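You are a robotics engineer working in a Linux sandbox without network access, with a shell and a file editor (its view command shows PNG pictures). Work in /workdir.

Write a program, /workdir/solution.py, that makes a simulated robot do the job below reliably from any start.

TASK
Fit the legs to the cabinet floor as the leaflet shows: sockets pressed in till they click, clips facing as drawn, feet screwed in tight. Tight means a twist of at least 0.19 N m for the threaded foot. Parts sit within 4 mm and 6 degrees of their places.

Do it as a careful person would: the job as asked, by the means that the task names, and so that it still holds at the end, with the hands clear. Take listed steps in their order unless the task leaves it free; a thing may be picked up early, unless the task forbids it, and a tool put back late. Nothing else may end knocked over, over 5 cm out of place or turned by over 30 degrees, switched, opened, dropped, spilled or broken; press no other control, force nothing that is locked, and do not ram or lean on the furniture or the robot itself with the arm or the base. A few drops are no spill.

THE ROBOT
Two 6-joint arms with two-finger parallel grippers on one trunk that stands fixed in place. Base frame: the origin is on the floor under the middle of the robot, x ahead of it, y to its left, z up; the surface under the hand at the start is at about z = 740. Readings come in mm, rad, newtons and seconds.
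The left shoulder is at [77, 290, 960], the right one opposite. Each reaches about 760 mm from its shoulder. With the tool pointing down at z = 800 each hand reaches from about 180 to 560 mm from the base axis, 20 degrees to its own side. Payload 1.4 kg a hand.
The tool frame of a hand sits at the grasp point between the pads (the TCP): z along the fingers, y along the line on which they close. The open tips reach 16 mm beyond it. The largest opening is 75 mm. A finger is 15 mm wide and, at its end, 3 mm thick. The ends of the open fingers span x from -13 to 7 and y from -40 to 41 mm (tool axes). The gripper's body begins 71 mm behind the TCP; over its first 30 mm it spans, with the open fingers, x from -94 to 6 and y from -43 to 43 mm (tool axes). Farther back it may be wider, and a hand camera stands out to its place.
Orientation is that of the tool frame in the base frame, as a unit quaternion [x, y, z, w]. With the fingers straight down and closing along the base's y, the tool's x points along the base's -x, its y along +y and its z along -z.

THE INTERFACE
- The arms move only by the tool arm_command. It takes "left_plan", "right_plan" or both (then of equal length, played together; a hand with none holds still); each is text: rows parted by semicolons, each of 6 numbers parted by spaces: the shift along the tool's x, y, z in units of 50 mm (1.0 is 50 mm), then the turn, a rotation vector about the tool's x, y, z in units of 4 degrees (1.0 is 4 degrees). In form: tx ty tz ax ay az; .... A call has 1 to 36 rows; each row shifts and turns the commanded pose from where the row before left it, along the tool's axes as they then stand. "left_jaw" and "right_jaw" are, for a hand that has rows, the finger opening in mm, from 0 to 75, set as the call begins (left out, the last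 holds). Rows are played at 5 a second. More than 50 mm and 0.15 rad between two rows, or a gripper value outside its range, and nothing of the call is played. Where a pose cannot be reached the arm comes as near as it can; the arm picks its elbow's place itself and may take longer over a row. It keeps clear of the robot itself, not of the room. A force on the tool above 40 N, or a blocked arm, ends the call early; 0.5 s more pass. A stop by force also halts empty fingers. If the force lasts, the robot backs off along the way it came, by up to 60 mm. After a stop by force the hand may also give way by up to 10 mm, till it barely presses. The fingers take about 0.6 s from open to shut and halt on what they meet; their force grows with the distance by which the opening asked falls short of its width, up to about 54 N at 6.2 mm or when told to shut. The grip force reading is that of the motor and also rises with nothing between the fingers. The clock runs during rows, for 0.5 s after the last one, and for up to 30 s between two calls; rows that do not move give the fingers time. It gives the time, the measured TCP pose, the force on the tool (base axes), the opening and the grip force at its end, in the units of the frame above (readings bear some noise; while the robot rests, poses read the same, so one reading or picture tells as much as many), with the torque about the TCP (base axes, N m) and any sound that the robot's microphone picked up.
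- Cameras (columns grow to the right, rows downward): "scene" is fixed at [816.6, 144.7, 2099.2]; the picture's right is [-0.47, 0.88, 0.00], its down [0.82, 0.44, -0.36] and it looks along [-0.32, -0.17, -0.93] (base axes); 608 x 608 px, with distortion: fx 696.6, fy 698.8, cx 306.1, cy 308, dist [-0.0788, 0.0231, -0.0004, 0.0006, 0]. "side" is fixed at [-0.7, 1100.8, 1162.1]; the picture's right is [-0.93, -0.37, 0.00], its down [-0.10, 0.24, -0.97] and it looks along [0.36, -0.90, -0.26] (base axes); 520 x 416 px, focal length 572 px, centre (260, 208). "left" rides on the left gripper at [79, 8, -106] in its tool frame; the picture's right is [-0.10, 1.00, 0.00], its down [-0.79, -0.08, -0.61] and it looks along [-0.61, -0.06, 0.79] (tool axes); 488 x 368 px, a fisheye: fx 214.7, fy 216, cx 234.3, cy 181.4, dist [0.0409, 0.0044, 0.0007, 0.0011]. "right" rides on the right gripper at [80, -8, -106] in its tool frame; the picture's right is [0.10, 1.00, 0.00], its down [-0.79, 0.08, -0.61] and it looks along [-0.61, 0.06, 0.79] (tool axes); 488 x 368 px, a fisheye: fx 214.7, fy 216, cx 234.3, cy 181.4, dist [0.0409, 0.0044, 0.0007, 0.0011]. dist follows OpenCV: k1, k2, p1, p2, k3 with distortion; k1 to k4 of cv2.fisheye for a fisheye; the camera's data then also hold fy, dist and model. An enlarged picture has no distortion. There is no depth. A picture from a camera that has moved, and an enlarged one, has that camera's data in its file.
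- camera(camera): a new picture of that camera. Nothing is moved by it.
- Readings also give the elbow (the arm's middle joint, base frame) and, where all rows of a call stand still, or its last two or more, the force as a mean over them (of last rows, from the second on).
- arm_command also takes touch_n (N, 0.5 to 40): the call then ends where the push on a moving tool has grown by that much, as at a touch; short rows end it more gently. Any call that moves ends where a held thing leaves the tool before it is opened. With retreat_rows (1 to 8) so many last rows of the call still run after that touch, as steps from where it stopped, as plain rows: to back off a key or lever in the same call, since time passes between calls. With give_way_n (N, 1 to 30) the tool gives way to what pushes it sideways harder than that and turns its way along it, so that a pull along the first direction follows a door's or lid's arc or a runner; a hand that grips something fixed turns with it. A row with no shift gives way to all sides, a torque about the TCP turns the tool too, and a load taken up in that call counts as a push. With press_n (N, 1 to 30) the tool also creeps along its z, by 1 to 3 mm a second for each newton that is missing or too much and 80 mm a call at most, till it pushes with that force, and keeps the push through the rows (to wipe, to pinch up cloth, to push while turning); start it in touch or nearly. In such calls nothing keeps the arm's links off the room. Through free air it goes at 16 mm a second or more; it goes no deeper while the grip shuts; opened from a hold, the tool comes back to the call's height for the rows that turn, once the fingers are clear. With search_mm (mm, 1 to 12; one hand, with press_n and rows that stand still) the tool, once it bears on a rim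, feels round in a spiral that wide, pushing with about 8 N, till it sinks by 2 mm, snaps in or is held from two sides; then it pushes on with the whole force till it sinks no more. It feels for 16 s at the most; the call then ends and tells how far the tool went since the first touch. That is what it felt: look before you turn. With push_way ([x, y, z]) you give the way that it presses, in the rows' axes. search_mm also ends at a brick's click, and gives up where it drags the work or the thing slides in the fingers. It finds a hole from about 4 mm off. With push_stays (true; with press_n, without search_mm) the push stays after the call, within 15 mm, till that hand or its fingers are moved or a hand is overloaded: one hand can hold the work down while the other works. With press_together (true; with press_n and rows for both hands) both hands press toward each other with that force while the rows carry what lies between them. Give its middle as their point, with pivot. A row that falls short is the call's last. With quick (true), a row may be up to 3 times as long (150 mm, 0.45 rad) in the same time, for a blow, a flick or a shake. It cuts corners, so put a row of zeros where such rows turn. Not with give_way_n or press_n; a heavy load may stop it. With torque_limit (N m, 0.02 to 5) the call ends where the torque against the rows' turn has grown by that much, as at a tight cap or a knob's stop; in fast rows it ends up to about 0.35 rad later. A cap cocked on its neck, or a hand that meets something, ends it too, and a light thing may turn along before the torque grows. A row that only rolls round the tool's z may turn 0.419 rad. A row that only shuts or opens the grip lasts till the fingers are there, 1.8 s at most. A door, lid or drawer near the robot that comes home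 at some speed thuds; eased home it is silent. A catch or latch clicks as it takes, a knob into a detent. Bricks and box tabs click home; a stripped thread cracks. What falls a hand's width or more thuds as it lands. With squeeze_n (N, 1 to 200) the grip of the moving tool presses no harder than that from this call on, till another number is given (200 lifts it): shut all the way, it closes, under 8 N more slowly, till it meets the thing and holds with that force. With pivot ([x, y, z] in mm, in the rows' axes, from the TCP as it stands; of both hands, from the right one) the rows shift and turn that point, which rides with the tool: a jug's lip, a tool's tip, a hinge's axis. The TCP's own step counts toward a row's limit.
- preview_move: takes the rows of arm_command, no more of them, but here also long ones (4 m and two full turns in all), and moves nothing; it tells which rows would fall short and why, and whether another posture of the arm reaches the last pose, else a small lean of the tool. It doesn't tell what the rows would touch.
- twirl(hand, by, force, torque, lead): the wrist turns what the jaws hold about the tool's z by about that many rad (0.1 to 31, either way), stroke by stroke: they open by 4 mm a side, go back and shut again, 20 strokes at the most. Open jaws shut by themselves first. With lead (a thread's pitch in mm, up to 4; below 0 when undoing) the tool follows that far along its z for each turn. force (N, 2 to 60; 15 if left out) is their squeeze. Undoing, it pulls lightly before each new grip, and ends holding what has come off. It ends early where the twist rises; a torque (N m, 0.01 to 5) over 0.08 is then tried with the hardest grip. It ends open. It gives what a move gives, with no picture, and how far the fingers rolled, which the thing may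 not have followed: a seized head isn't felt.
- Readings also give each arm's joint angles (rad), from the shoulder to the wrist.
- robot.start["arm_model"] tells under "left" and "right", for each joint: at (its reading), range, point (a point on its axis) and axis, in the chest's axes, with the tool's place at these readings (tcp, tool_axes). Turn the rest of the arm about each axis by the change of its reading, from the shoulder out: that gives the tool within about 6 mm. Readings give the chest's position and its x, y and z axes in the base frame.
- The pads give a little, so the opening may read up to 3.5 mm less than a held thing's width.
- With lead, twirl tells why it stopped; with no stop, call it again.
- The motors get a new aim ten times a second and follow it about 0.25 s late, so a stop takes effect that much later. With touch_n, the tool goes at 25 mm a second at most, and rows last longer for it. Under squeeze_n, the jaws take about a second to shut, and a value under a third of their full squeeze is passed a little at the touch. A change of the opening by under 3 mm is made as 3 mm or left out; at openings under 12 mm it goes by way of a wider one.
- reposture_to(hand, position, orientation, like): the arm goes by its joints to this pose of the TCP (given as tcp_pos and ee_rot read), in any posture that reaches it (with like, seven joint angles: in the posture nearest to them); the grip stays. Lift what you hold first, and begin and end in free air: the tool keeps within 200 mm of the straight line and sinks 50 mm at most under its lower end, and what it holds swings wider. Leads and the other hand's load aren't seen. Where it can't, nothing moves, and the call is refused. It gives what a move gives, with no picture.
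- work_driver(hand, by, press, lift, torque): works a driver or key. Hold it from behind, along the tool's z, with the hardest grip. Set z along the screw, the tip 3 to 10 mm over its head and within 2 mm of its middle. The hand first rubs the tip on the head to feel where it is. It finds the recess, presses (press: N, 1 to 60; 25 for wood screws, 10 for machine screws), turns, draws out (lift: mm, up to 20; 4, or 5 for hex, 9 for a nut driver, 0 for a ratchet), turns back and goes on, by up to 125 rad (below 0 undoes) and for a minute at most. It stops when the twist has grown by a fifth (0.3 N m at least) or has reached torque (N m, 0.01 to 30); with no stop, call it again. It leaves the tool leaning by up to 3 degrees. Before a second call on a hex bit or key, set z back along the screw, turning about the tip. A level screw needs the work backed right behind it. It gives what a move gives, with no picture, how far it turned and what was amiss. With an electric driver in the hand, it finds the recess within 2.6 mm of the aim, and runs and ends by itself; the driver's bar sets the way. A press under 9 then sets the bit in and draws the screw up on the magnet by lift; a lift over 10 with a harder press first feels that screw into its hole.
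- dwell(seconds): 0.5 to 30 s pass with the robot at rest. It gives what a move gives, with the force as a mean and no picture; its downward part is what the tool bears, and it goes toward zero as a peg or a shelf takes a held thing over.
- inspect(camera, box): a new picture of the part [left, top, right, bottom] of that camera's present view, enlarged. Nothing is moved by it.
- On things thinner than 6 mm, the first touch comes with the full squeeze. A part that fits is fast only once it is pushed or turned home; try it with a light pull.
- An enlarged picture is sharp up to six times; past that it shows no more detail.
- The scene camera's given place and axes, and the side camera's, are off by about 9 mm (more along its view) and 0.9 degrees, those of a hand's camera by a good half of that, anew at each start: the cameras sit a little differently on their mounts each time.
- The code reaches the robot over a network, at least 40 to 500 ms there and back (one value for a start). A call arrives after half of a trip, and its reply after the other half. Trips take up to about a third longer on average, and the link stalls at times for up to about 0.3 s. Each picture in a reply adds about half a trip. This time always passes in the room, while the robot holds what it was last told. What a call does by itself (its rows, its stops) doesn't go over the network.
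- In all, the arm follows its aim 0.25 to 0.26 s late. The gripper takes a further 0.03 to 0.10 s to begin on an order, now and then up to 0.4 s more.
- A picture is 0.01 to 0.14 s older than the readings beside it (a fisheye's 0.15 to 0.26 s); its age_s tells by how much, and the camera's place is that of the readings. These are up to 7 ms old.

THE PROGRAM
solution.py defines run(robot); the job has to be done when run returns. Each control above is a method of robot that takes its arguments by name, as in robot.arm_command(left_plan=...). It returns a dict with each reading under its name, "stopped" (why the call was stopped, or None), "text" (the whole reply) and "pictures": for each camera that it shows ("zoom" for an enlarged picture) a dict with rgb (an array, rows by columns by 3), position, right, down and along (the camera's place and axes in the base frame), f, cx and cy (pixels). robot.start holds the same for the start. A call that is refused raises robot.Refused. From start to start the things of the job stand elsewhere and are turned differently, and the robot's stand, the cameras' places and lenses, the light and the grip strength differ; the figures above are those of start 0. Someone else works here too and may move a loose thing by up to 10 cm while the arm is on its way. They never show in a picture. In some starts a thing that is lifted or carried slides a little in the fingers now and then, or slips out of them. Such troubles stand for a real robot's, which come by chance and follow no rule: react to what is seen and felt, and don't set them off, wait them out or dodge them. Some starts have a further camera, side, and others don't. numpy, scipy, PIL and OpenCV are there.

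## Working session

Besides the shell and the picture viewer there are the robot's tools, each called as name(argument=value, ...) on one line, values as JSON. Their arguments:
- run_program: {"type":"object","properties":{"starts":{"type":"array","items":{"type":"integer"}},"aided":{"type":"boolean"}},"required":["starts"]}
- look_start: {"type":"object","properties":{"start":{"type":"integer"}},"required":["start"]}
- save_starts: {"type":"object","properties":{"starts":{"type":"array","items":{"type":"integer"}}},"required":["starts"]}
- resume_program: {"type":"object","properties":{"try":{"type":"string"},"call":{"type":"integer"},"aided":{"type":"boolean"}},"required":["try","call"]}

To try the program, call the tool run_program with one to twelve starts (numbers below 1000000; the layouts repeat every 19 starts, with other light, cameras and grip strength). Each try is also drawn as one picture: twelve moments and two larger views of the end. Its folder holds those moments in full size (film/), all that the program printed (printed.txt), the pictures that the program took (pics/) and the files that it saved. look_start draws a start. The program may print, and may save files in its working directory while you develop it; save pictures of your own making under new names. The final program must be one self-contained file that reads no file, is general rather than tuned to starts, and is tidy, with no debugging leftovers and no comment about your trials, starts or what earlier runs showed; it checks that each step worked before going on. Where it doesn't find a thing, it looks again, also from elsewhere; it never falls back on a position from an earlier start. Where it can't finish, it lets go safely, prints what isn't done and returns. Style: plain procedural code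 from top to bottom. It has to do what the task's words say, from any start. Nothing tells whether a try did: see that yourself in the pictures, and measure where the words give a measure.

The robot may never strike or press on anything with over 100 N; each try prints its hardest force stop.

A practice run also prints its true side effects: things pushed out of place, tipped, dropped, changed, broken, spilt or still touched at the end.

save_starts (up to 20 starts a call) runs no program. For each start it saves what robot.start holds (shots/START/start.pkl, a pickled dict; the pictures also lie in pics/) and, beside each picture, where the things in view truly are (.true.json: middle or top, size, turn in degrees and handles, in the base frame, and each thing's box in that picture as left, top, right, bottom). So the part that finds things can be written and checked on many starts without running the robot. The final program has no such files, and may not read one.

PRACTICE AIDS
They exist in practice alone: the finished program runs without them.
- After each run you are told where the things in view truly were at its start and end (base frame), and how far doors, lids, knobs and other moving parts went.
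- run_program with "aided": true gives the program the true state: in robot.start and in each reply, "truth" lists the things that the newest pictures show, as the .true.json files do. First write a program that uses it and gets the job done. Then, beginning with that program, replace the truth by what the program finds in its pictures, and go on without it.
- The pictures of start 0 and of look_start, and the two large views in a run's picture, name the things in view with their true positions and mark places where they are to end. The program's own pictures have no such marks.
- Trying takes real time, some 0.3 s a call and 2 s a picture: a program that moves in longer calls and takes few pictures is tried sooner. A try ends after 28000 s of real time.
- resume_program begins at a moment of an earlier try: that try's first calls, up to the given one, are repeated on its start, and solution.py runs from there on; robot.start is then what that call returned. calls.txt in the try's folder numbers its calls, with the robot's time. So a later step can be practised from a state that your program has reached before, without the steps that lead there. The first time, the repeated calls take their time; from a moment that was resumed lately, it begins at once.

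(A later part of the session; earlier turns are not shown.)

```bash
cd /workdir; cat src/j_plan.py src/l_survey.py
```

```text
def skin(pieces, step):
    """Points about `step` apart on convex pieces."""
    mix = np.array([(i, j, 12 - i - j) for i in range(13) for j in range(13 - i)]) / 12
    P = np.vstack(pieces + [(mix @ V[ConvexHull(V).simplices]).reshape(-1, 3) for V in pieces])
    return P[np.unique(np.floor(P / step), axis=0, return_index=True)[1]]

BULK = dict(SHAPES, clip=[drum(20.6, 0, 14)] + SHAPES["clip"][-2:])
BULK_FACES = {kind: [faces(V) for V in pieces] for kind, pieces in BULK.items()}
PART_SKIN = {kind: skin(pieces, 12) for kind, pieces in BULK.items()}
JAW_SKIN = np.vstack([skin(jaw_pieces(0)[2:3], 7), skin(jaw_pieces(0)[3::2], 16)])
PALM_SKIN = skin(PALM + CAMERA, 22)
# The tops count as 8 mm lower than they are, as fingertips may come closer to them than to other things.
BENCH = [(faces(V), V) for V in [block(-260, 480, -900, 460, 600, TABLE_Z - 8), block(*BOARD, 700, BOARD_Z - 8)] + FIXTURES]
FLOOR = [(faces(V), V) for V in [block(-FLOOR_X, FLOOR_X, -FLOOR_Y, FLOOR_Y, 700, FLOOR_Z - 8)]]
# The robot's shelf, column and shoulders, with the room that it keeps round them.
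TRUNK = [(faces(V), V) for V in [block(-80, 173, -443, 443, 750, 863), drum(68, 850, 1700, 12)]
         + [drum(64, 850, 1015, 12) + [60, y, 0] for y in (-300, 300)]]
FAR = 30.0

def hand_skin(opening):
    jaw = JAW_SKIN + [0, opening / 2, 0]
    return np.vstack([jaw, jaw * [1, -1, 1], PALM_SKIN])

def placed(solids, T):
    return [(F @ np.linalg.inv(T), moved(T, V)) for F, V in solids]

def solids_of(parts):
    return [s for p in parts for s in placed(zip(BULK_FACES[p["kind"]], BULK[p["kind"]]), p["T"])]

def obstacles(arm, parts, ignored=()):
    return FLOOR + placed(BENCH, WORLD["bench"]) + placed(TRUNK, arm["stand"] @ nudge(arm["errors"][:6])) + solids_of(
        p for p in parts if not p.get("held") and not any(p is other for other in ignored))

def clearance(P, solids, far=FAR):
    """How far each set of points stays from the solids, up to far."""
    gaps = np.full(len(P), far)
    low, high = P.min(1) - far, P.max(1) + far
    for F, V in solids:
        a, b = V.min(0), V.max(0)
        sets = np.flatnonzero(((low < b) & (high > a)).all(1))
        if len(sets):
            near = P[sets]
            i, j = np.nonzero(((near > a - far) & (near < b + far)).all(2))
            np.minimum.at(gaps, sets[i], (near[i, j] @ F[:, :3].T + F[:, 3]).max(1))
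    return gaps

def room_for(arm, q, points, solids):
    """The clearance of the arm at these joint angles, with these points in its tool's frame."""
    T = true_pose(arm, q)
    _, _, joints = skeleton(arm["chain"], q + bend(arm, q, 0))
    links = np.concatenate([joints[:, 3:5], np.array([[0.3, 0.7], [0.6, 0.4]]) @ joints[:, 2:4]], 1)
    links = moved(arm["stand"] @ nudge(arm["errors"][:6]), links)
    return np.minimum(clearance(moved(T, points).astype(np.float32), solids), clearance(links, solids, FAR + 45) - 45)

def pointing(p, heading=0.0, pitch=0.0):
    """A tool pose at p whose fingers lean by pitch from straight down toward the heading, both in degrees."""
    heading, pitch = np.broadcast_arrays(np.radians(heading), np.radians(pitch))
    return frame(turn(np.multiply.outer(heading, UP)) @ np.diag([-1.0, 1, -1]) @ turn(np.multiply.outer(pitch, [0, -1, 0])), p)

def list_grips(kind):
    """The tool's poses in a part's frame by which it can be held, each with its width and a cost."""
    holds = {"socket": [(35, 0, 41, 0), (12.7, 6, 56, 6), (4, 6, 34, 6)], "tube": [(77, 0, 32, 0), (55, 4, 32, 1), (28, 4, 32, 6)],
             "foot": [(39, 0, 55.4, 0), (38, 8, 55.4, 1), (12, 4, 22, 3)], "clip": [(9, 10, 41.2, 0)]}[kind]
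    spins = [s + half for s in (-28, -14, 0, 14, 28) for half in (0, 180)] if kind == "clip" else [0]
    grips = [(pointing([0, 0, height], spin, pitch) @ frame(p=[0, 0, -back]), width, cost + np.sin(np.radians(spin)) ** 2 * 4)
             for height, back, width, cost in holds for spin in spins for pitch in np.r_[-170:-40:10, -40:41:5, 50:181:10]]
    if kind == "clip":
        grips += [(frame(turn([np.pi / 2, 0, 0])) @ pointing([25, 7, 0], 0, pitch) @ frame(p=[0, 0, -6]), 14, 6)
                  for pitch in range(0, 360, 15)]
    own = solids_of([{"kind": kind, "T": np.eye(4)}])
    return [g for g in grips if clearance(moved(g[0], hand_skin(g[1] + 3))[None], own)[0] > 0.4]

GRIPS = {kind: list_grips(kind) for kind in SHAPES}

def opening_for(width):
    return min(width + 17, 75.0)

def above_ground(T, points):
    P = moved(T, points)
    return (P[..., 2] - ground(P[..., 0], P[..., 1])).min(-1)

def options(arm, kind, T, solids, rise, grips=None):
    """For each grip, the cost and the pose of the best way to have the hand at a part in pose T, and up to `rise` above."""
    grips = grips or GRIPS[kind]
    spins = frame(turn(np.multiply.outer(np.radians([0] if kind == "clip" else np.arange(0, 360, 12)), UP)))
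    tools = T @ spins @ np.array([g[0] for g in grips])[:, None]
    cost = np.full(tools.shape[:2], np.inf)
    index = np.nonzero(tools[..., 2, 2] < -0.17)
    poses = tools[index]
    if len(poses):
        q = joints_for(arm, raised(poses[:, None], np.array([0, 0.4 * rise, rise])))
        spare = leeway(arm["chain"], q).min(1)
        widths = np.array([g[1] for g in grips])[index[0]]
        own = solids_of([{"kind": kind, "T": T}])
        room = np.zeros(len(poses))
        for width in set(widths):
            points = hand_skin(opening_for(width))
            k = np.flatnonzero((spare > 0.07) & (widths == width))
            k = k[above_ground(poses[k], np.vstack([points, hand_skin(width)[:2 * len(JAW_SKIN)]])) > 1.5]
            for step in range(3):
                here = np.minimum(room_for(arm, q[k, step], points, solids), 12 + 3 * step) if len(k) else 0
                if len(k) and step:
                    here *= clearance(moved(raised(poses[k], 14.0 * step), points), own) > 1.5
                room[k] = np.minimum(room[k], here) if step else here
                k = k[room[k] > 2.5]
        tilt = np.degrees(np.arccos(-poses[:, 2, 2].clip(-1, 1)))
        cost[index] = np.where(room > 2.5, 300 / (room ** 2 + 1) + (tilt / 22) ** 2 + 30 * poses[:, 2, 1] ** 2
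                               + 0.25 / np.maximum(spare, 0.05) + 0.15 * q[:, 0, 5] ** 2, np.inf)
    best = cost.argmin(1)
    rows = np.arange(len(grips))
    return cost[rows, best] + [g[2] / 2 for g in grips], tools[rows, best]

def stations(kind, parts, rests):
    """Poses on the middle of the floor in which a part can be set down to be taken anew."""
    poses = [resting(kind, rest, heading, x, y) for x in (-75, -10) for y in (-70, 0, 70) for rest in rests
             for heading in (np.arange(0, 6.2, np.pi / 6) if kind == "clip" or rest[1] % 180 else [0.0])]
    room = clearance(moved(np.array(poses), PART_SKIN[kind]), solids_of(parts))
    return [T for T, r in zip(poses, room) if r > 20]

def first_move(arms, parts, candidates, ends):
    """The cheapest of: an arm, a part, the hand's pose at it and a grip, with that grip's cost in ends added."""
    moves = [(np.inf,)]
    for arm, end in zip(arms, ends):
        usable = np.flatnonzero(np.isfinite(end))
        for part in candidates if len(usable) else ():
            grips = [GRIPS[part["kind"]][i] for i in usable]
            cost, tools = options(arm, part["kind"], part["T"], obstacles(arm, parts, [part]), 55, grips)
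            cost += end[usable] + 8 * part.get("failures", 0)
            i = cost.argmin()
            moves.append((cost[i], arm, part, tools[i], usable[i]))
    return min(moves, key=lambda move: move[0])

def plan_move(arms, parts, candidates, goal, rise, leg):
    """The next move that brings one of the candidates toward the goal: (arm, part, hand's pose, grip, station or None)."""
    kind = candidates[0]["kind"]
    finish = [options(arm, kind, goal, obstacles(arm, parts, leg), rise)[0] + 4 * (arm["side"] * goal[1, 3] < 0) for arm in arms]
    for cost in finish:
        cost[[g[2] > 5 for g in GRIPS[kind]]] = np.inf
    move = first_move(arms, parts, candidates, finish)
    best = move + (None,)
    for rests in ([(0, 0)], RESTS[kind][:3 if kind == "socket" else 2] if kind != "tube" else [(0, 0), (0, 180)]):
        poses = stations(kind, parts, rests) if best[0] > 22 else []
        if poses:
            table = np.array([[options(arm, kind, T, obstacles(arm, parts), 45)[0] for T in poses] for arm in arms])
            ends = np.array(finish)
            for _ in range(3):
                onward = table + (table + ends[:, None]).min((0, 2))[:, None] + 8
                ends = np.minimum(ends, onward.min(1))
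            move = first_move(arms, parts, candidates, onward.min(1))
            if move[0] < best[0]:
                best = move + (poses[onward[[arm is move[1] for arm in arms].index(True), :, move[4]].argmin()],)
    log("  plan %.1f" % best[0])  #DEV
    return best[1:] if np.isfinite(best[0]) else None

def carried(arm, opening=None):
    """Points on the hand and on what it holds."""
    points = hand_skin(max(arm["width"], opening or 0))
    return np.vstack([points, moved(arm["grip"], PART_SKIN[arm["held"]["kind"]])]) if arm["held"] else points

def find_path(arm, goal, points, solids):
    """Joint angles that lead to those of the goal with room to spare, or None."""
    chain, start = arm["chain"], arm["q"]
    ends = np.array([start, goal])
    at_ends = room_for(arm, ends, points, solids)
    def ways_up(q):
        T = true_pose(arm, q)
        inward = unit((moved(arm["stand"], chain["point"][0]) - T[:3, 3]) * [1, 1, 0])
        Q = joints_for(arm, np.array([frame(turn(tip * np.cross(UP, inward)) @ T[:3, :3], T[:3, 3] + up * UP + back * inward)
                                      for up in (25, 50, 80, 110, 150, 200) for tip in (0, 0.3, 0.6, -0.3) for back in (0, 50, -50)]))
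        Q = Q[leeway(chain, Q) > 0.04]
        return [q, *Q[room_for(arm, Q, points, solids) > 12]] if len(Q) else [q]
    def length(a, b):
        return np.linalg.norm((a - b) * [4, 4, 3, 2, 2, 0.7])
    def free(a, b, margin):
        Q = np.vstack([a, spaced(arm, [a, b], 12)])
        away = np.linalg.norm(true_pose(arm, Q)[:, None, :3, 3] - true_pose(arm, ends)[:, :3, 3], axis=-1)
        return np.all(room_for(arm, Q, points, solids) > np.minimum(margin, (at_ends - 2 + 0.07 * away).min(1)))
    ups, downs = ways_up(start), ways_up(goal)
    pairs = sorted((length(start, a) + length(a, b) + length(b, goal), i, j) for i, a in enumerate(ups) for j, b in enumerate(downs))
    for margin in (22, 9):
        up_free, down_free, tried = {}, {}, 0
        for _, i, j in pairs:
            if i not in up_free:
                up_free[i] = free(start, ups[i], margin)
            if up_free[i] and j not in down_free:
                down_free[j] = free(downs[j], goal, margin)
            if up_free[i] and down_free[j] and tried < 400:
                tried += 1
                if free(ups[i], downs[j], margin):
                    return [ups[i]] * 2 * (i > 0) + [downs[j]] * 2 * (j > 0) + [goal]
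    return None

# Places of the left hand, with its heading, from which to look over the bench; the right hand takes their mirror images.
LOOKOUTS = [[(-70, 110, 950, -20), (-20, 250, 945, 50), (-70, 340, 960, 0), (-20, 400, 945, -45), (50, 350, 935, 10)],
            [(20, 40, 950, -60), (30, 200, 960, 0), (-120, 280, 950, 70), (-120, 400, 950, -20), (110, 380, 930, 30), (110, 270, 930, -30)]]
ZOOMS = [(-190, 290, 190, 470), (-190, 200, -470, -190), (-190, 170, -230, 230)]

def scene_zoom(arms, region):
    """An enlarged picture of the scene camera that shows this part of the bench, with the robot's pixels hidden."""
    scene = WORLD["scene"]
    uv = np.clip(project(scene, block(*region, TABLE_Z, TABLE_Z + 120)), 0, scene["rgb"].shape[1::-1])
    view = view_of(arms[0]["robot"].inspect(camera="scene", box=[int(v) for v in (*uv.min(0), *uv.max(0))])["pictures"]["zoom"])
    view["T"] = scene["T"] @ np.linalg.inv(scene["given"]) @ view["T"]
    pieces = [moved(arms[0]["stand"], SHELF)]
    for arm in arms:
        joints = moved(arm["stand"], skeleton(arm["chain"], arm["q"])[2])[1:, None] + drum(50, -40, 40, 8)
        pieces += [np.vstack(ends) for ends in zip(joints, joints[1:])] + [moved(true_pose(arm), V) for V in jaw_pieces(75) + PALM + CAMERA]
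    view["hidden"] = paint(view, pieces, grow=8)
    keep(view)  #DEV
    return view

def floor_slide(arms, parts):
    """The pose that the scene camera now sees the floor in."""
    view = scene_zoom(arms, ZOOMS[2])
    view["hidden"] |= paint(view, hulls(parts), grow=3)
    P, way, layer = bench_edges(view["T"][:3, 3], open_holes(parts))
    edges = P[layer == BLUE], way[layer == BLUE], layer[layer == BLUE]
    for anywhere, reaches in ((False, (4, 3, 2, 2)), (False, (20, 12, 7, 4, 2, 2)), (True, (14, 10, 7, 4, 2, 2))):
        rough = find_floor(view) if anywhere else np.eye(4)
        place = lambda x: rough @ frame(turn(x[2] * UP), [x[0], x[1], 0])
        x, matched, seen, H = fit_edges([view], lambda eye: edges, place, [10, 10, 0.04], reaches, None, 0.3)
        log("  floor", show(gap(np.eye(4), place(x))), matched, seen, np.diag(np.linalg.inv(H))[:2] ** 0.5)  #DEV
        if matched > 0.75 * seen and np.diag(np.linalg.inv(H))[:2].max() < 0.15:
            return place(x)
    return np.eye(4)

def place_scene(arms):
    """Finds the floor, and with it where the robot stands and where the scene camera truly is."""
    scene = view_of(arms[0]["robot"].camera(camera="scene")["pictures"]["scene"])
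    stand = np.linalg.inv(find_floor(scene))
    scene.update(given=scene["T"], T=stand @ scene["T"])
    scene["hidden"] = paint(scene, [SHELF], stand, 6)
    matched, seen, _ = locate(scene, HOLES, np.r_[[10] * 3, [0.016] * 3], 0.03)
    log("scene", matched, seen)  #DEV
    check(matched > max(100, 0.4 * seen), "the floor isn't found")
    WORLD["scene"] = scene
    for arm in arms:
        arm["stand"] = stand
    scene["T"] = np.linalg.inv(floor_slide(arms, [])) @ scene["T"]

def follow_floor(arms, parts):
    """If the floor has slid, moves all that isn't fitted to it the other way in its frame."""
    back = np.linalg.inv(floor_slide(arms, parts))
    corners = np.array([(*hole, FLOOR_Z) for hole in HOLES])
    if np.abs(moved(back, corners) - corners).max() > 0.6:
        WORLD["bench"] = back @ WORLD["bench"]
        for thing in [WORLD["scene"]] + [p for p in parts if not p.get("hole")]:
            thing["T"] = back @ thing["T"]
        for arm in arms:
            arm["stand"] = back @ arm["stand"]
            arm["sights"] = [(q, way, back @ T, weight) for q, way, T, weight in arm["sights"]]
        log("  SLID", show(gap(WORLD["bench"], np.eye(4))))  #DEV

def look_from(arm, parts, x, y, z, heading):
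    travel(arm, parts, within_reach(arm, pointing([x, arm["side"] * y, z], arm["side"] * heading)), 2, 75)
    return look(arm, parts)

def get_to_know(arm):
    """Learns how an arm's readings err and where its camera sits, over the bare floor."""
    for x, y, heading in ((-90, 100, -20), (-50, 70, -40), (-20, 100, 0)):
        look_from(arm, [], x + 20, y + 10, 950, heading)
        look_from(arm, [], x, y, 865, heading)
        seated = seat_camera(arm)
        go(arm, [within_reach(arm, raised(true_pose(arm), 80))])
        if seated and len(arm["sights"]) > 1:
            return
    check(False, "the %s hand's camera doesn't find the floor" % arm["hand"])

def survey(arms, parts):
    """Looks over the whole bench for the parts that are not yet fitted, and again from elsewhere if some are missing."""
    park(arms, parts)
    fitted = [p for p in parts if p.get("hole")]
    follow_floor(arms, parts)
    views = [scene_zoom(arms, region) for region in ZOOMS]
    for lookouts in LOOKOUTS:
        for arm in arms:
            if not arm["sights"]:
                get_to_know(arm)
            views += [look_from(arm, fitted, *place) for place in lookouts]
            park(arms, fitted)
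        found = sorted(find_parts(views, fitted), key=lambda p: -p["share"])
        for p in found:  #DEV
            log(" found", p["kind"], p["rest"], middle(p).round(), "%.2f" % p["share"], p["rivals"])  #DEV
            versus(p)  #DEV
        for p in found:
            p["failures"] = sum(old.get("failures", 0) for old in parts if np.linalg.norm(middle(old) - middle(p)) < 10)
        parts[:] = [p for kind in SHAPES for p in [p for p in fitted + found if p["kind"] == kind][:4]]
        if len(parts) == 4 * len(SHAPES):
            break

def check_places(view, parts):
    """Checks that the loose parts which the view shows still lie where they did."""
    for part in parts:
        if not part.get("hole") and not part.get("held") and facing([view], middle(part)):
            tint = colour_at(view, part["kind"], part["T"])
            if len(tint) > 60 and tint.mean() < 0.2: log("   tint", part["kind"], middle(part).round(), len(tint), tint.mean())  #DEV
            check(len(tint) < 60 or tint.mean() > -0.4, "a %s is no longer where it was" % part["kind"])

def but(parts, part):
    return [p for p in parts if p is not part]
```

```bash
cd /workdir; cat src/m_handle.py src/n_screw.py src/z_dev.py
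```

```text
SEAT = {"socket": 759.0, "tube": 774.0, "clip": 800.0, "foot": 861.0}
MOUTH = {"socket": FLOOR_Z, "tube": 800.0, "clip": 879.0, "foot": 879.0}
SQUEEZE = {"socket": 200, "tube": 200, "clip": 25, "foot": 200}

def refit(views, parts, part):
    """Measures a loose part anew. Gives the shift from its old pose to the new one."""
    doubt = [4, 4, 0.7, 0, 0, 0.15] if part.get("rest") else [4, 4, 2, 0.08, 0.08, 0.15]
    if part["kind"] != "clip" and abs(part["T"][2, 2]) > 0.99:
        doubt[5] = 0
    T, share = fit_part(hiding(views, but(parts, part)), part["kind"], part["T"], doubt, (9, 6, 4, 3, 2, 2))
    log("  refit", show(gap(part["T"], T)), "%.2f" % share)  #DEV
    check(share > 0.2, "a %s isn't seen where it was" % part["kind"])
    shift, part["T"] = T @ np.linalg.inv(part["T"]), T
    versus(part, "refit")  #DEV
    return shift

def fetch(arm, parts, part, tool, grip):
    """Picks a part up by this grip."""
    kind, width = part["kind"], GRIPS[part["kind"]][grip][1]
    part["failures"] = part.get("failures", 0) + 1
    travel(arm, parts, within_reach(arm, raised(tool, max(915 - tool[2, 3], 80))), 2, opening_for(width))
    views = [look(arm, parts)]
    check_places(views[0], parts)
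    tool = refit(views, parts, part) @ tool
    travel(arm, parts, joints_for(arm, raised(tool, 55)), 3)
    views.append(look(arm, parts))
    check_places(views[1], parts)
    tool = refit(views[-1 if part.get("rest") else 0:], parts, part) @ tool
    settle(arm, raised(tool, min(moved(part["T"], np.vstack(SHAPES[kind]))[:, 2].max() - tool[2, 3] + 24, 45)), within=1.5)
    above = straight(arm, tool, step=8, wait=3)
    rep(arm, "down %.1f" % above)  #DEV
    if 1.5 < above < 5:
        above = straight(arm, raised(tool, -above / 2), step=4, wait=2) - above / 2
    check(above < 5, "the fingers met something beside a %s" % kind)
    stay(arm, 1, 0, squeeze_n=SQUEEZE[kind])
    stay(arm, 2)
    rep(arm, "shut")  #DEV
    check(-4.5 < arm["width"] - width < 2.5, "a %s isn't rightly between the fingers" % kind)
    arm["grip"] = np.linalg.inv(true_pose(arm)) @ part["T"]
    arm["grip"][1, 3] = np.linalg.inv(GRIPS[kind][grip][0])[1, 3]
    arm["held"], arm["held width"], part["held"] = part, arm["width"], True
    straight(arm, raised(true_pose(arm), 55), step=12)
    part["failures"] -= 1

def sharpened(zoom):
    """Search widths that suit an enlarged picture, for a fit that is already near."""
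    return np.maximum(np.array([4, 2.5, 1.6, 1.1, 1.1]) * zoom["f"][0] / 215, 2)

def fit_held(arm, parts, view):
    """Measures how the part lies in the fingers. Gives whether it is seen there."""
    part, tool, grip = arm["held"], true_pose(arm), arm["grip"]
    kind, others = part["kind"], but(parts, part)
    views, edges = hiding([view], others), part_edges(kind, 1.0)
    doubt = [2.5, 0.6, 2.5, 0.012, 0.07, 0.012, 0.15 if kind == "clip" else 1e-4]
    place = lambda x: tool @ nudge(x[:6]) @ grip @ frame(turn(x[6] * UP))
    starts = [(0, 0, 0, 0)] + [(0, 0, 0, 0.25), (0, 0, 0, -0.25)] * (kind == "clip") + [
        (0, 6, 0, 0), (0, 0, 0.2, 0), (0, 0, -0.2, 0), (6, 0, 0, 0), (-6, 0, 0, 0), (0, 12, 0, 0), (0, 5, 0.4, 0), (0, 5, -0.4, 0)]
    fits = []
    for along, out, tip, spin in starts:
        fits.append(fit_edges(views, edges, place, doubt, (10, 7, 5, 3, 2, 2), [along, 0, out, 0, tip, 0, spin], 0.5))
        if fits[-1][1] > 0.75 * fits[-1][2]:
            break
    x, matched, seen, _ = max(fits, key=lambda fit: fit[1] / (fit[2] + 20))
    log("  held", show(x[:6]), "%.1f" % np.degrees(x[6]), matched, seen, len(fits))  #DEV
    zoom = close_up(arm, view, moved(place(x), np.vstack(SHAPES[kind])))
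    x, matched, seen, _ = fit_edges(hiding([zoom], others), edges, place, doubt, sharpened(zoom), x, 0.7)
    log("  zoom", show(x[:6]), "%.1f" % np.degrees(x[6]), matched, seen, "swell %.1f" % DEV["swell"])  #DEV
    if matched > 0.4 * seen + 10:
        arm["grip"], part["T"] = np.linalg.inv(tool) @ place(x), place(x)
    versus(part, "held")  #DEV
    return matched > 0.4 * seen + 10

def fit_lean(views, parts, tube):
    """Measures how a tube leans in its socket."""
    pivot = frame(p=[*tube["hole"], SEAT["tube"] + 8])
    place = lambda x: pivot @ nudge(np.r_[x[:2], 0, x[2:], 0]) @ frame(p=-8 * UP)
    start = np.r_[0, 0, turn_of(tube["T"][:3, :3])[:2]] if tube["T"][2, 2] < 1 else None
    x, matched, seen, _ = fit_edges(hiding(views, but(parts, tube)), part_edges("tube"), place, [0.6, 0.6, 0.04, 0.04], (8, 5, 3, 2, 2), start, 0.4)
    log("  lean", show(np.r_[x[:2], 0, x[2:], 0]), matched, seen, "top", moved(place(x), [0, 0, 105])[:2] - tube["hole"])  #DEV
    if matched > 0.4 * seen + 10:
        tube["T"] = place(x)
    versus(tube, "lean")  #DEV

def hand_for(arm, parts, goal, rise, ignored=()):
    """The cost and the hand's pose of the best way to hold the part at the goal, as it lies in the fingers now."""
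    grips = [(np.linalg.inv(arm["grip"]), arm["held width"], 0)]
    cost, tools = options(arm, arm["held"]["kind"], goal, obstacles(arm, parts, ignored), rise, grips)
    return cost[0], tools[0]

def show_held(arm, parts, tool):
    """Holds the part near this pose with nothing but the white floor behind it, and measures it there.

    Gives the picture, or None if the part isn't seen in the fingers from two places.
    """
    held = arm["held"]
    shifts = np.array([(x, y, z) for x in range(-120, 151, 15) for y in range(-180, 181, 15) for z in (0, 25, 50)], float)
    poses = frame(p=shifts) @ tool
    eye, corners = moved(poses, arm["mount"][:3, 3]), moved(poses @ arm["grip"], np.vstack(BULK[held["kind"]]))
    sight = unit(corners.mean(1) - eye)
    behind = eye + sight * ((FLOOR_Z - eye[:, 2]) / np.minimum(sight[:, 2], -0.1))[:, None]
    others = np.vstack([moved(p["T"], PART_SKIN[p["kind"]][::6]) for p in but(parts, held)] + [UP])
    spread = (unit(corners - eye[:, None]) @ sight[..., None]).min(1)
    crowd = ((unit(others - eye[:, None]) @ sight[..., None])[..., 0] > spread - 0.01).sum(1)
    cost = np.maximum(np.abs(behind[:, :2]) - [70, 85], 0).sum(1) + 0.3 * np.linalg.norm(shifts, axis=1) + 6 * np.minimum(crowd, 25)
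    Q = joints_for(arm, poses)
    cost[leeway(arm["chain"], Q) < 0.06] = np.inf
    for _ in range(2):
        best = np.argsort(cost)[:min(200, np.isfinite(cost).sum())]
        check(len(best), "a pose is out of reach")
        i = best[np.minimum(room_for(arm, Q[best], carried(arm), obstacles(arm, parts)), 12).argmax()]
        travel(arm, parts, Q[i], 3)
        view = look(arm, parts)
        if fit_held(arm, parts, view):
            return view
        cost += 100 * (np.linalg.norm(shifts - shifts[i], axis=1) < 50)
    return None

def bear_down(arm, T):
    """Pushes straight down toward T, harder step by step, to just under the arm's force stop."""
    push = 16
    for _ in range(5):
        reply = play(arm, line(arm, T), step=8, wait=2, push=-push * UP)
        rep(arm, "push %.0f" % push)  #DEV
        force = reply[arm["hand"] + "_wrist_force"][2]
        if arm["aim"] is None or force > (28 if arm["clicked"] else 34):
            break
        push += min(36 - force, 12)
    relieve(arm)

def press_socket(arm, parts, seated, hole):
    """Sets the socket on its hole and, if it is seen to stand in the mouth, presses it home. Gives whether it clicked."""
    arm["clicked"] = False
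    above = straight(arm, raised(seated, 5), step=4, wait=2)
    rep(arm, "touch %.1f" % (above + 5))  #DEV
    look(arm, parts)
    versus(arm["held"], "touch", True)  #DEV
    if np.linalg.norm(arm["held"]["T"][:2, 3] - hole) < 1.8:
        bear_down(arm, raised(seated, 2))
        rep(arm, "eased")  #DEV
    return arm["clicked"]

def slide_on(arm, entered, seated):
    """Lowers a part that fits loosely, first a little way and then to its seat. Gives whether it got there."""
    above = straight(arm, entered, step=5, wait=2)
    rep(arm, "enter %.1f" % above)  #DEV
    if above > 6:
        return False
    above = straight(arm, raised(seated, -3), step=8, wait=2)
    rep(arm, "seat %.1f" % (above - 3))  #DEV
    if above > 4.5:
        above = straight(arm, raised(seated, -3), step=8, wait=3, push=-8 * UP)
        rep(arm, "seat %.1f" % (above - 3))  #DEV
    return above < 6

def rise_over(kind, goal):
    return MOUTH[kind] - goal[2, 3] + 14

def put_in(arms, arm, parts, goal, hole):
    """Fits the held part at its place. Gives whether that worked; if not, the part is still held."""
    part = arm["held"]
    kind, rise = part["kind"], rise_over(part["kind"], goal)
    leg = [p for p in parts if p.get("hole") == hole]
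    tube = next((p for p in leg if p["kind"] == "tube"), None)
    for aside in ((0, 0), (0, 0), (1.5, 0), (-1.5, 0), (0, 1.5), (0, -1.5)):
        cost, seated = hand_for(arm, parts, goal, rise, leg)
        if not np.isfinite(cost):
            return False
        upright = seated @ arm["grip"]
        views = [show_held(arm, parts, raised(seated, rise + 12))]
        if views[0] is None or not np.isfinite(hand_for(arm, parts, goal, rise, leg)[0]):
            return False
        seated = frame(p=seated[:3, :2] @ aside * [1, 1, 0]) @ upright @ np.linalg.inv(arm["grip"])
        tip = arm["grip"][:3, 3]
        for settled in range(5):
            if tube:
                fit_lean(views[-1:] if kind == "clip" else views, parts, tube)
            lean = moved(tube["T"], HEIGHT["tube"] * UP)[:2] - hole if tube else np.zeros(2)
            mouth = frame(p=[*lean, rise - 14]) @ seated
            if not settled:
                travel(arm, parts, joints_for(arm, raised(mouth, 16)), 0)
            elif np.linalg.norm((moved(true_pose(arm), tip) - moved(mouth, tip))[:2]) < 0.6 + 0.2 * settled:
                break
            settle(arm, raised(mouth, 5), point=tip, within=0.8 if settled else 1.2)
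            views[1:] = [look(arm, parts)]
            versus(part, "hover")  #DEV
        if press_socket(arm, parts, seated, hole) if kind == "socket" else slide_on(arm, raised(mouth, -12), seated):
            versus(dict(part, T=true_pose(arm) @ arm["grip"]), "seated", True)  #DEV
            let_go(arm, max(rise, 40))
            part.update(T=goal, hole=hole)
            return True
        relieve(arm)
        straight(arm, raised(mouth, 16), step=10)
        follow_floor(arms, parts)
    return False

def set_down(arm, parts, station):
    """Puts the held part down in the station's pose, and measures where it has come to rest."""
    part = arm["held"]
    cost, tool = hand_for(arm, parts, station, 45)
    check(np.isfinite(cost), "a %s can't be set down" % part["kind"])
    level = tool @ arm["grip"]
    show_held(arm, parts, raised(tool, 45))
    tool = level @ np.linalg.inv(arm["grip"])
    travel(arm, parts, joints_for(arm, raised(tool, 25)), 2)
    look(arm, parts)
    settle(arm, raised(tool, 12), within=3)
    straight(arm, raised(tool, -2), step=4, wait=2)
    rep(arm, "set down")  #DEV
    let_go(arm, 45)
    part.update(T=level, rest=True)
    go(arm, [within_reach(arm, raised(true_pose(arm), 50))], wait=2)
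    refit([look(arm, parts)], parts, part)

GRIP_Z = 888.0
RUN_DOWN = 1150.0

def leaning(hole, way, by):
    """The move that leans a leg by so many degrees this way, about its root."""
    root = frame(p=[*hole, SEAT["tube"] + 11])
    return root @ frame(turn(np.radians(by) * np.cross(UP, way))) @ np.linalg.inv(root)

def plan_strokes(arms, parts, hole):
    """The arm, and the hand's poses in 10 degree steps, for the best clockwise stroke on a foot."""
    best = (-np.inf, None, None)
    headings = np.arange(180, -181, -10)
    for arm in arms:
        solids = obstacles(arm, parts, [p for p in parts if p.get("hole") == hole and p["kind"] in ("tube", "foot")])
        for pitch in range(0, 46, 5):
            poses = pointing([*hole, GRIP_Z], headings, pitch)
            Q = joints_for(arm, raised(poses[:, None], np.array([-6, 40])))
            ok = (leeway(arm["chain"], Q).min(1) > 0.12) & (room_for(arm, Q[:, 0], hand_skin(75), solids) > 7)
            first = 0
            for i in range(len(ok)):
                if not ok[i]:
                    first = i + 1
                elif i > first and np.abs(Q[i, 0] - Q[i - 1, 0]).max() > 0.6:
                    first = i
                merit = min(i - first, 16) - pitch / 4 - 0.2 * abs(Q[(first + i) // 2, 0, 5]) + (arm["side"] * hole[1] > 0) * 3
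                if 4 <= i - first <= 16 and merit > best[0]:
                    best = (merit, arm, poses[first:i + 1])
    check(best[1], "no hand can turn a foot")
    return best[1:]

def twist_on(arm, reply):
    """The twist that the fingers bear about their own length."""
    return -float(np.array(reply[arm["hand"] + "_torque"]) @ skeleton(arm["chain"], arm["q"])[0][:3, 2])

def grip_foot(arm):
    stay(arm, 1, 0, squeeze_n=200)
    check(abs(arm["width"] - 55) < 4, "a foot isn't rightly between the fingers")

def tighten(arm, parts, poses, hole):
    """Twists a seated foot tight. Its tube would spin along, so it is pressed down and leant against its socket's wall."""
    shoulder = moved(arm["stand"], arm["chain"]["point"][0])[:2] - hole
    push = -min(36, 13000 / (np.linalg.norm(shoulder) - 20)) * UP
    openings = [-p["goal"][:3, 0] for p in parts if p.get("hole") == hole and p["kind"] == "clip"]
    way = unit(sum(openings) if openings else np.r_[shoulder, 0])
    lean, twists = 5.0, []
    for _ in range(4):
        go(arm, [joints_for(arm, poses[0])], step=44, wait=2)
        grip_foot(arm)
        Q = joints_for(arm, leaning(hole, way, lean) @ poses)
        play(arm, Q[:1], step=10, push=push)
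        rep(arm, "lean")  #DEV
        if arm["aim"] is not None:
            twists.append(twist_on(arm, play(arm, Q[1:], step=25, push=push)))
            rep(arm, " tight %.1f %.0f %.2f" % (lean, -push[2], twists[-1]))  #DEV
            leg_state(hole, "twisted")  #DEV
        if arm["aim"] is None:
            push *= 0.88
        else:
            lean += 0.6 * (twists[-1] < 0.34)
            go(arm, [joints_for(arm, poses[-1])], step=15, push=0.6 * push)
        relieve(arm)
        stay(arm, 1, 75)
        if len(twists) > 1 and min(twists[-2:]) > 0.3:
            break
    return twists

def come_to_foot(arms, arm, parts, pose):
    park(arms, parts, arm)
    travel(arm, parts, joints_for(arm, raised(pose, 40)), 3, 75)
    look(arm, parts)
    settle(arm, raised(pose, 34), within=2)
    check(straight(arm, pose, step=10, wait=2) < 6, "the fingers met something beside a foot")

def screw(arms, parts, foot):
    """Runs a foot down in strokes and tightens it."""
    hole = foot["hole"]
    arm, poses = plan_strokes(arms, parts, hole)
    log("strokes", hole, arm["hand"], len(poses), "pitch %.0f" % np.degrees(np.arccos(min(1, -poses[0][2, 2]))))  #DEV
    come_to_foot(arms, arm, parts, poses[0])
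    Q = joints_for(arm, poses)
    at = 0
    while foot.setdefault("turned", 0) < RUN_DOWN:
        go(arm, Q[at::-1], step=44, wait=1)
        at = min(len(Q) - 1, int((RUN_DOWN - foot["turned"]) / 10) + 1)
        grip_foot(arm)
        reply = go(arm, Q[[0, *range(at + 1)]], step=44, wait=1, push=-18 * UP)
        foot["turned"] += 10 * at
        rep(arm, "turn %.2f" % twist_on(arm, reply))  #DEV
        leg_state(hole, "turn")  #DEV
        relieve(arm)
        stay(arm, 1, 75)
    first = len(Q) // 2 - 2
    go(arm, Q[np.linspace(at, first, abs(at - first) + 1).astype(int)], step=44)
    tighten(arm, parts, poses[first:first + 5], hole)
    straight(arm, raised(true_pose(arm), 40), step=20, wait=2)
    foot["T"] = raised(foot["T"], -13)
    foot["tight"] = True
    leg_state(hole, "tight")  #DEV

def spin_leg(arms, parts, hole, by):
    """Spins a leg in its socket by its foot, by up to so many rad, clockwise so as not to undo it."""
    arm, poses = plan_strokes(arms, parts, hole)
    log("SPIN", hole, arm["hand"], len(poses), by)  #DEV
    come_to_foot(arms, arm, parts, poses[0])
    grip_foot(arm)
    go(arm, joints_for(arm, poses[:max(round(np.degrees(by) / 10), 4) + 1]), step=30, wait=1)
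    stay(arm, 1, 75)
    straight(arm, raised(true_pose(arm), 40), step=20, wait=2)

OFF={0:(100,0),1:(0,0),2:(50,-50),3:(0,0),4:(50,150),5:(50,-50),6:(100,0),7:(150,50),8:(0,0),9:(100,50),10:(50,0),11:(100,150),12:(150,50),13:(150,0),14:(0,0),15:(0,50),16:(150,150),17:(50,50),18:(0,100)}
class Spy:
    def __init__(s,r): s.r=r;s.start=r.start;s.n=0;s.truth=r.start.get('truth');s.Refused=r.Refused;s.clock=r.start['clock']
    def __getattr__(s,k):
        def f(**a):
            if s.clock>DEV.get('tmax',2500)+200: raise KeyboardInterrupt
            s.n+=1;o=getattr(s.r,k)(**a);s.clock=o.get('clock',s.clock)
            if o.get('truth'): s.truth=o['truth']
            if 'heard' in o['text'] and 'snap' not in o['text']: log('HEARD',[l for l in o['text'].split('\n') if 'heard' in l])
            return o
        return f
def flush_views():
    for v in KEPT:
        w={k:x for k,x in v.items() if k not in('layers','tints','rgb')}
        w['png']=cv2.imencode('.png',v['rgb'])[1]
        if 'hidden' in w: w['hidden']=cv2.imencode('.png',w['hidden'])[1]
        os.makedirs('views',exist_ok=True);pickle.dump(w,open('views/%d.pkl'%v['n'],'wb'))
    KEPT.clear()
def checkpoint(arms,parts,done):
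    n=DEV['robot'].n;flush_views();log('CHECKPOINT',n,'done',done)
    pickle.dump(([{k:v for k,v in a.items() if k!='robot' and k!='reply'} for a in arms],parts,done,n),open('ck%d.pkl'%n,'wb'));pickle.dump({'bench':WORLD['bench'],'scene':dict(WORLD['scene'],layers=None,hidden=None)},open('w%d.pkl'%n,'wb'))
    if done>=DEV.get('until',99) or DEV['robot'].clock>DEV.get('tmax',2500) or os.path.exists('/workdir/STOP') or os.path.exists('STOP'): raise KeyboardInterrupt
def restore(robot):
    arms,parts,done,robot.n=pickle.load(open(DEV['resume'],'rb'))
    for a in arms:
        a['robot']=robot
        if DEV.get('call',robot.n)!=robot.n: a['aim']=None;a['q']=np.array(robot.start[a['hand']+'_joint angles'])[a['chain']['used']]
    robot.n=DEV.get('call',robot.n)
    w=DEV['resume'].replace('/ck','/w')
    for p in parts:
        if p.get('hole'): p.setdefault('goal',p['T'])
    if os.path.exists(w): WORLD.update(pickle.load(open(w,'rb')))
    else:
        stands=[a['stand'] for a in arms];park(arms,parts);place_scene(arms)
        for a,s in zip(arms,stands): a['stand']=s
    return arms,parts,done
real_run=run
if os.path.exists('/workdir/exp.py'): exec(open('/workdir/exp.py').read())
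def run(robot):
    import json,traceback
    start=int(os.getcwd().split('start')[-1].split('_')[0].split('/')[0]) if 'start' in os.getcwd() else None
    if os.path.exists('/workdir/dev.json'): DEV.update(json.load(open('/workdir/dev.json')))
    if robot.start['clock']<1: DEV['resume']=None
    if start is None: start=DEV['start']
    DEV.update(robot=Spy(robot),log=open('log.txt','w'),centre=np.array([335+OFF[start%19][0],-105+OFF[start%19][1],0.]))
    try: work(*restore(DEV['robot'])) if DEV.get('resume') else real_run(DEV['robot'])
    except KeyboardInterrupt: print('stopped early')
    except Exception: log(traceback.format_exc());print(traceback.format_exc()[-400:])
    finally: flush_views();log('END')
```

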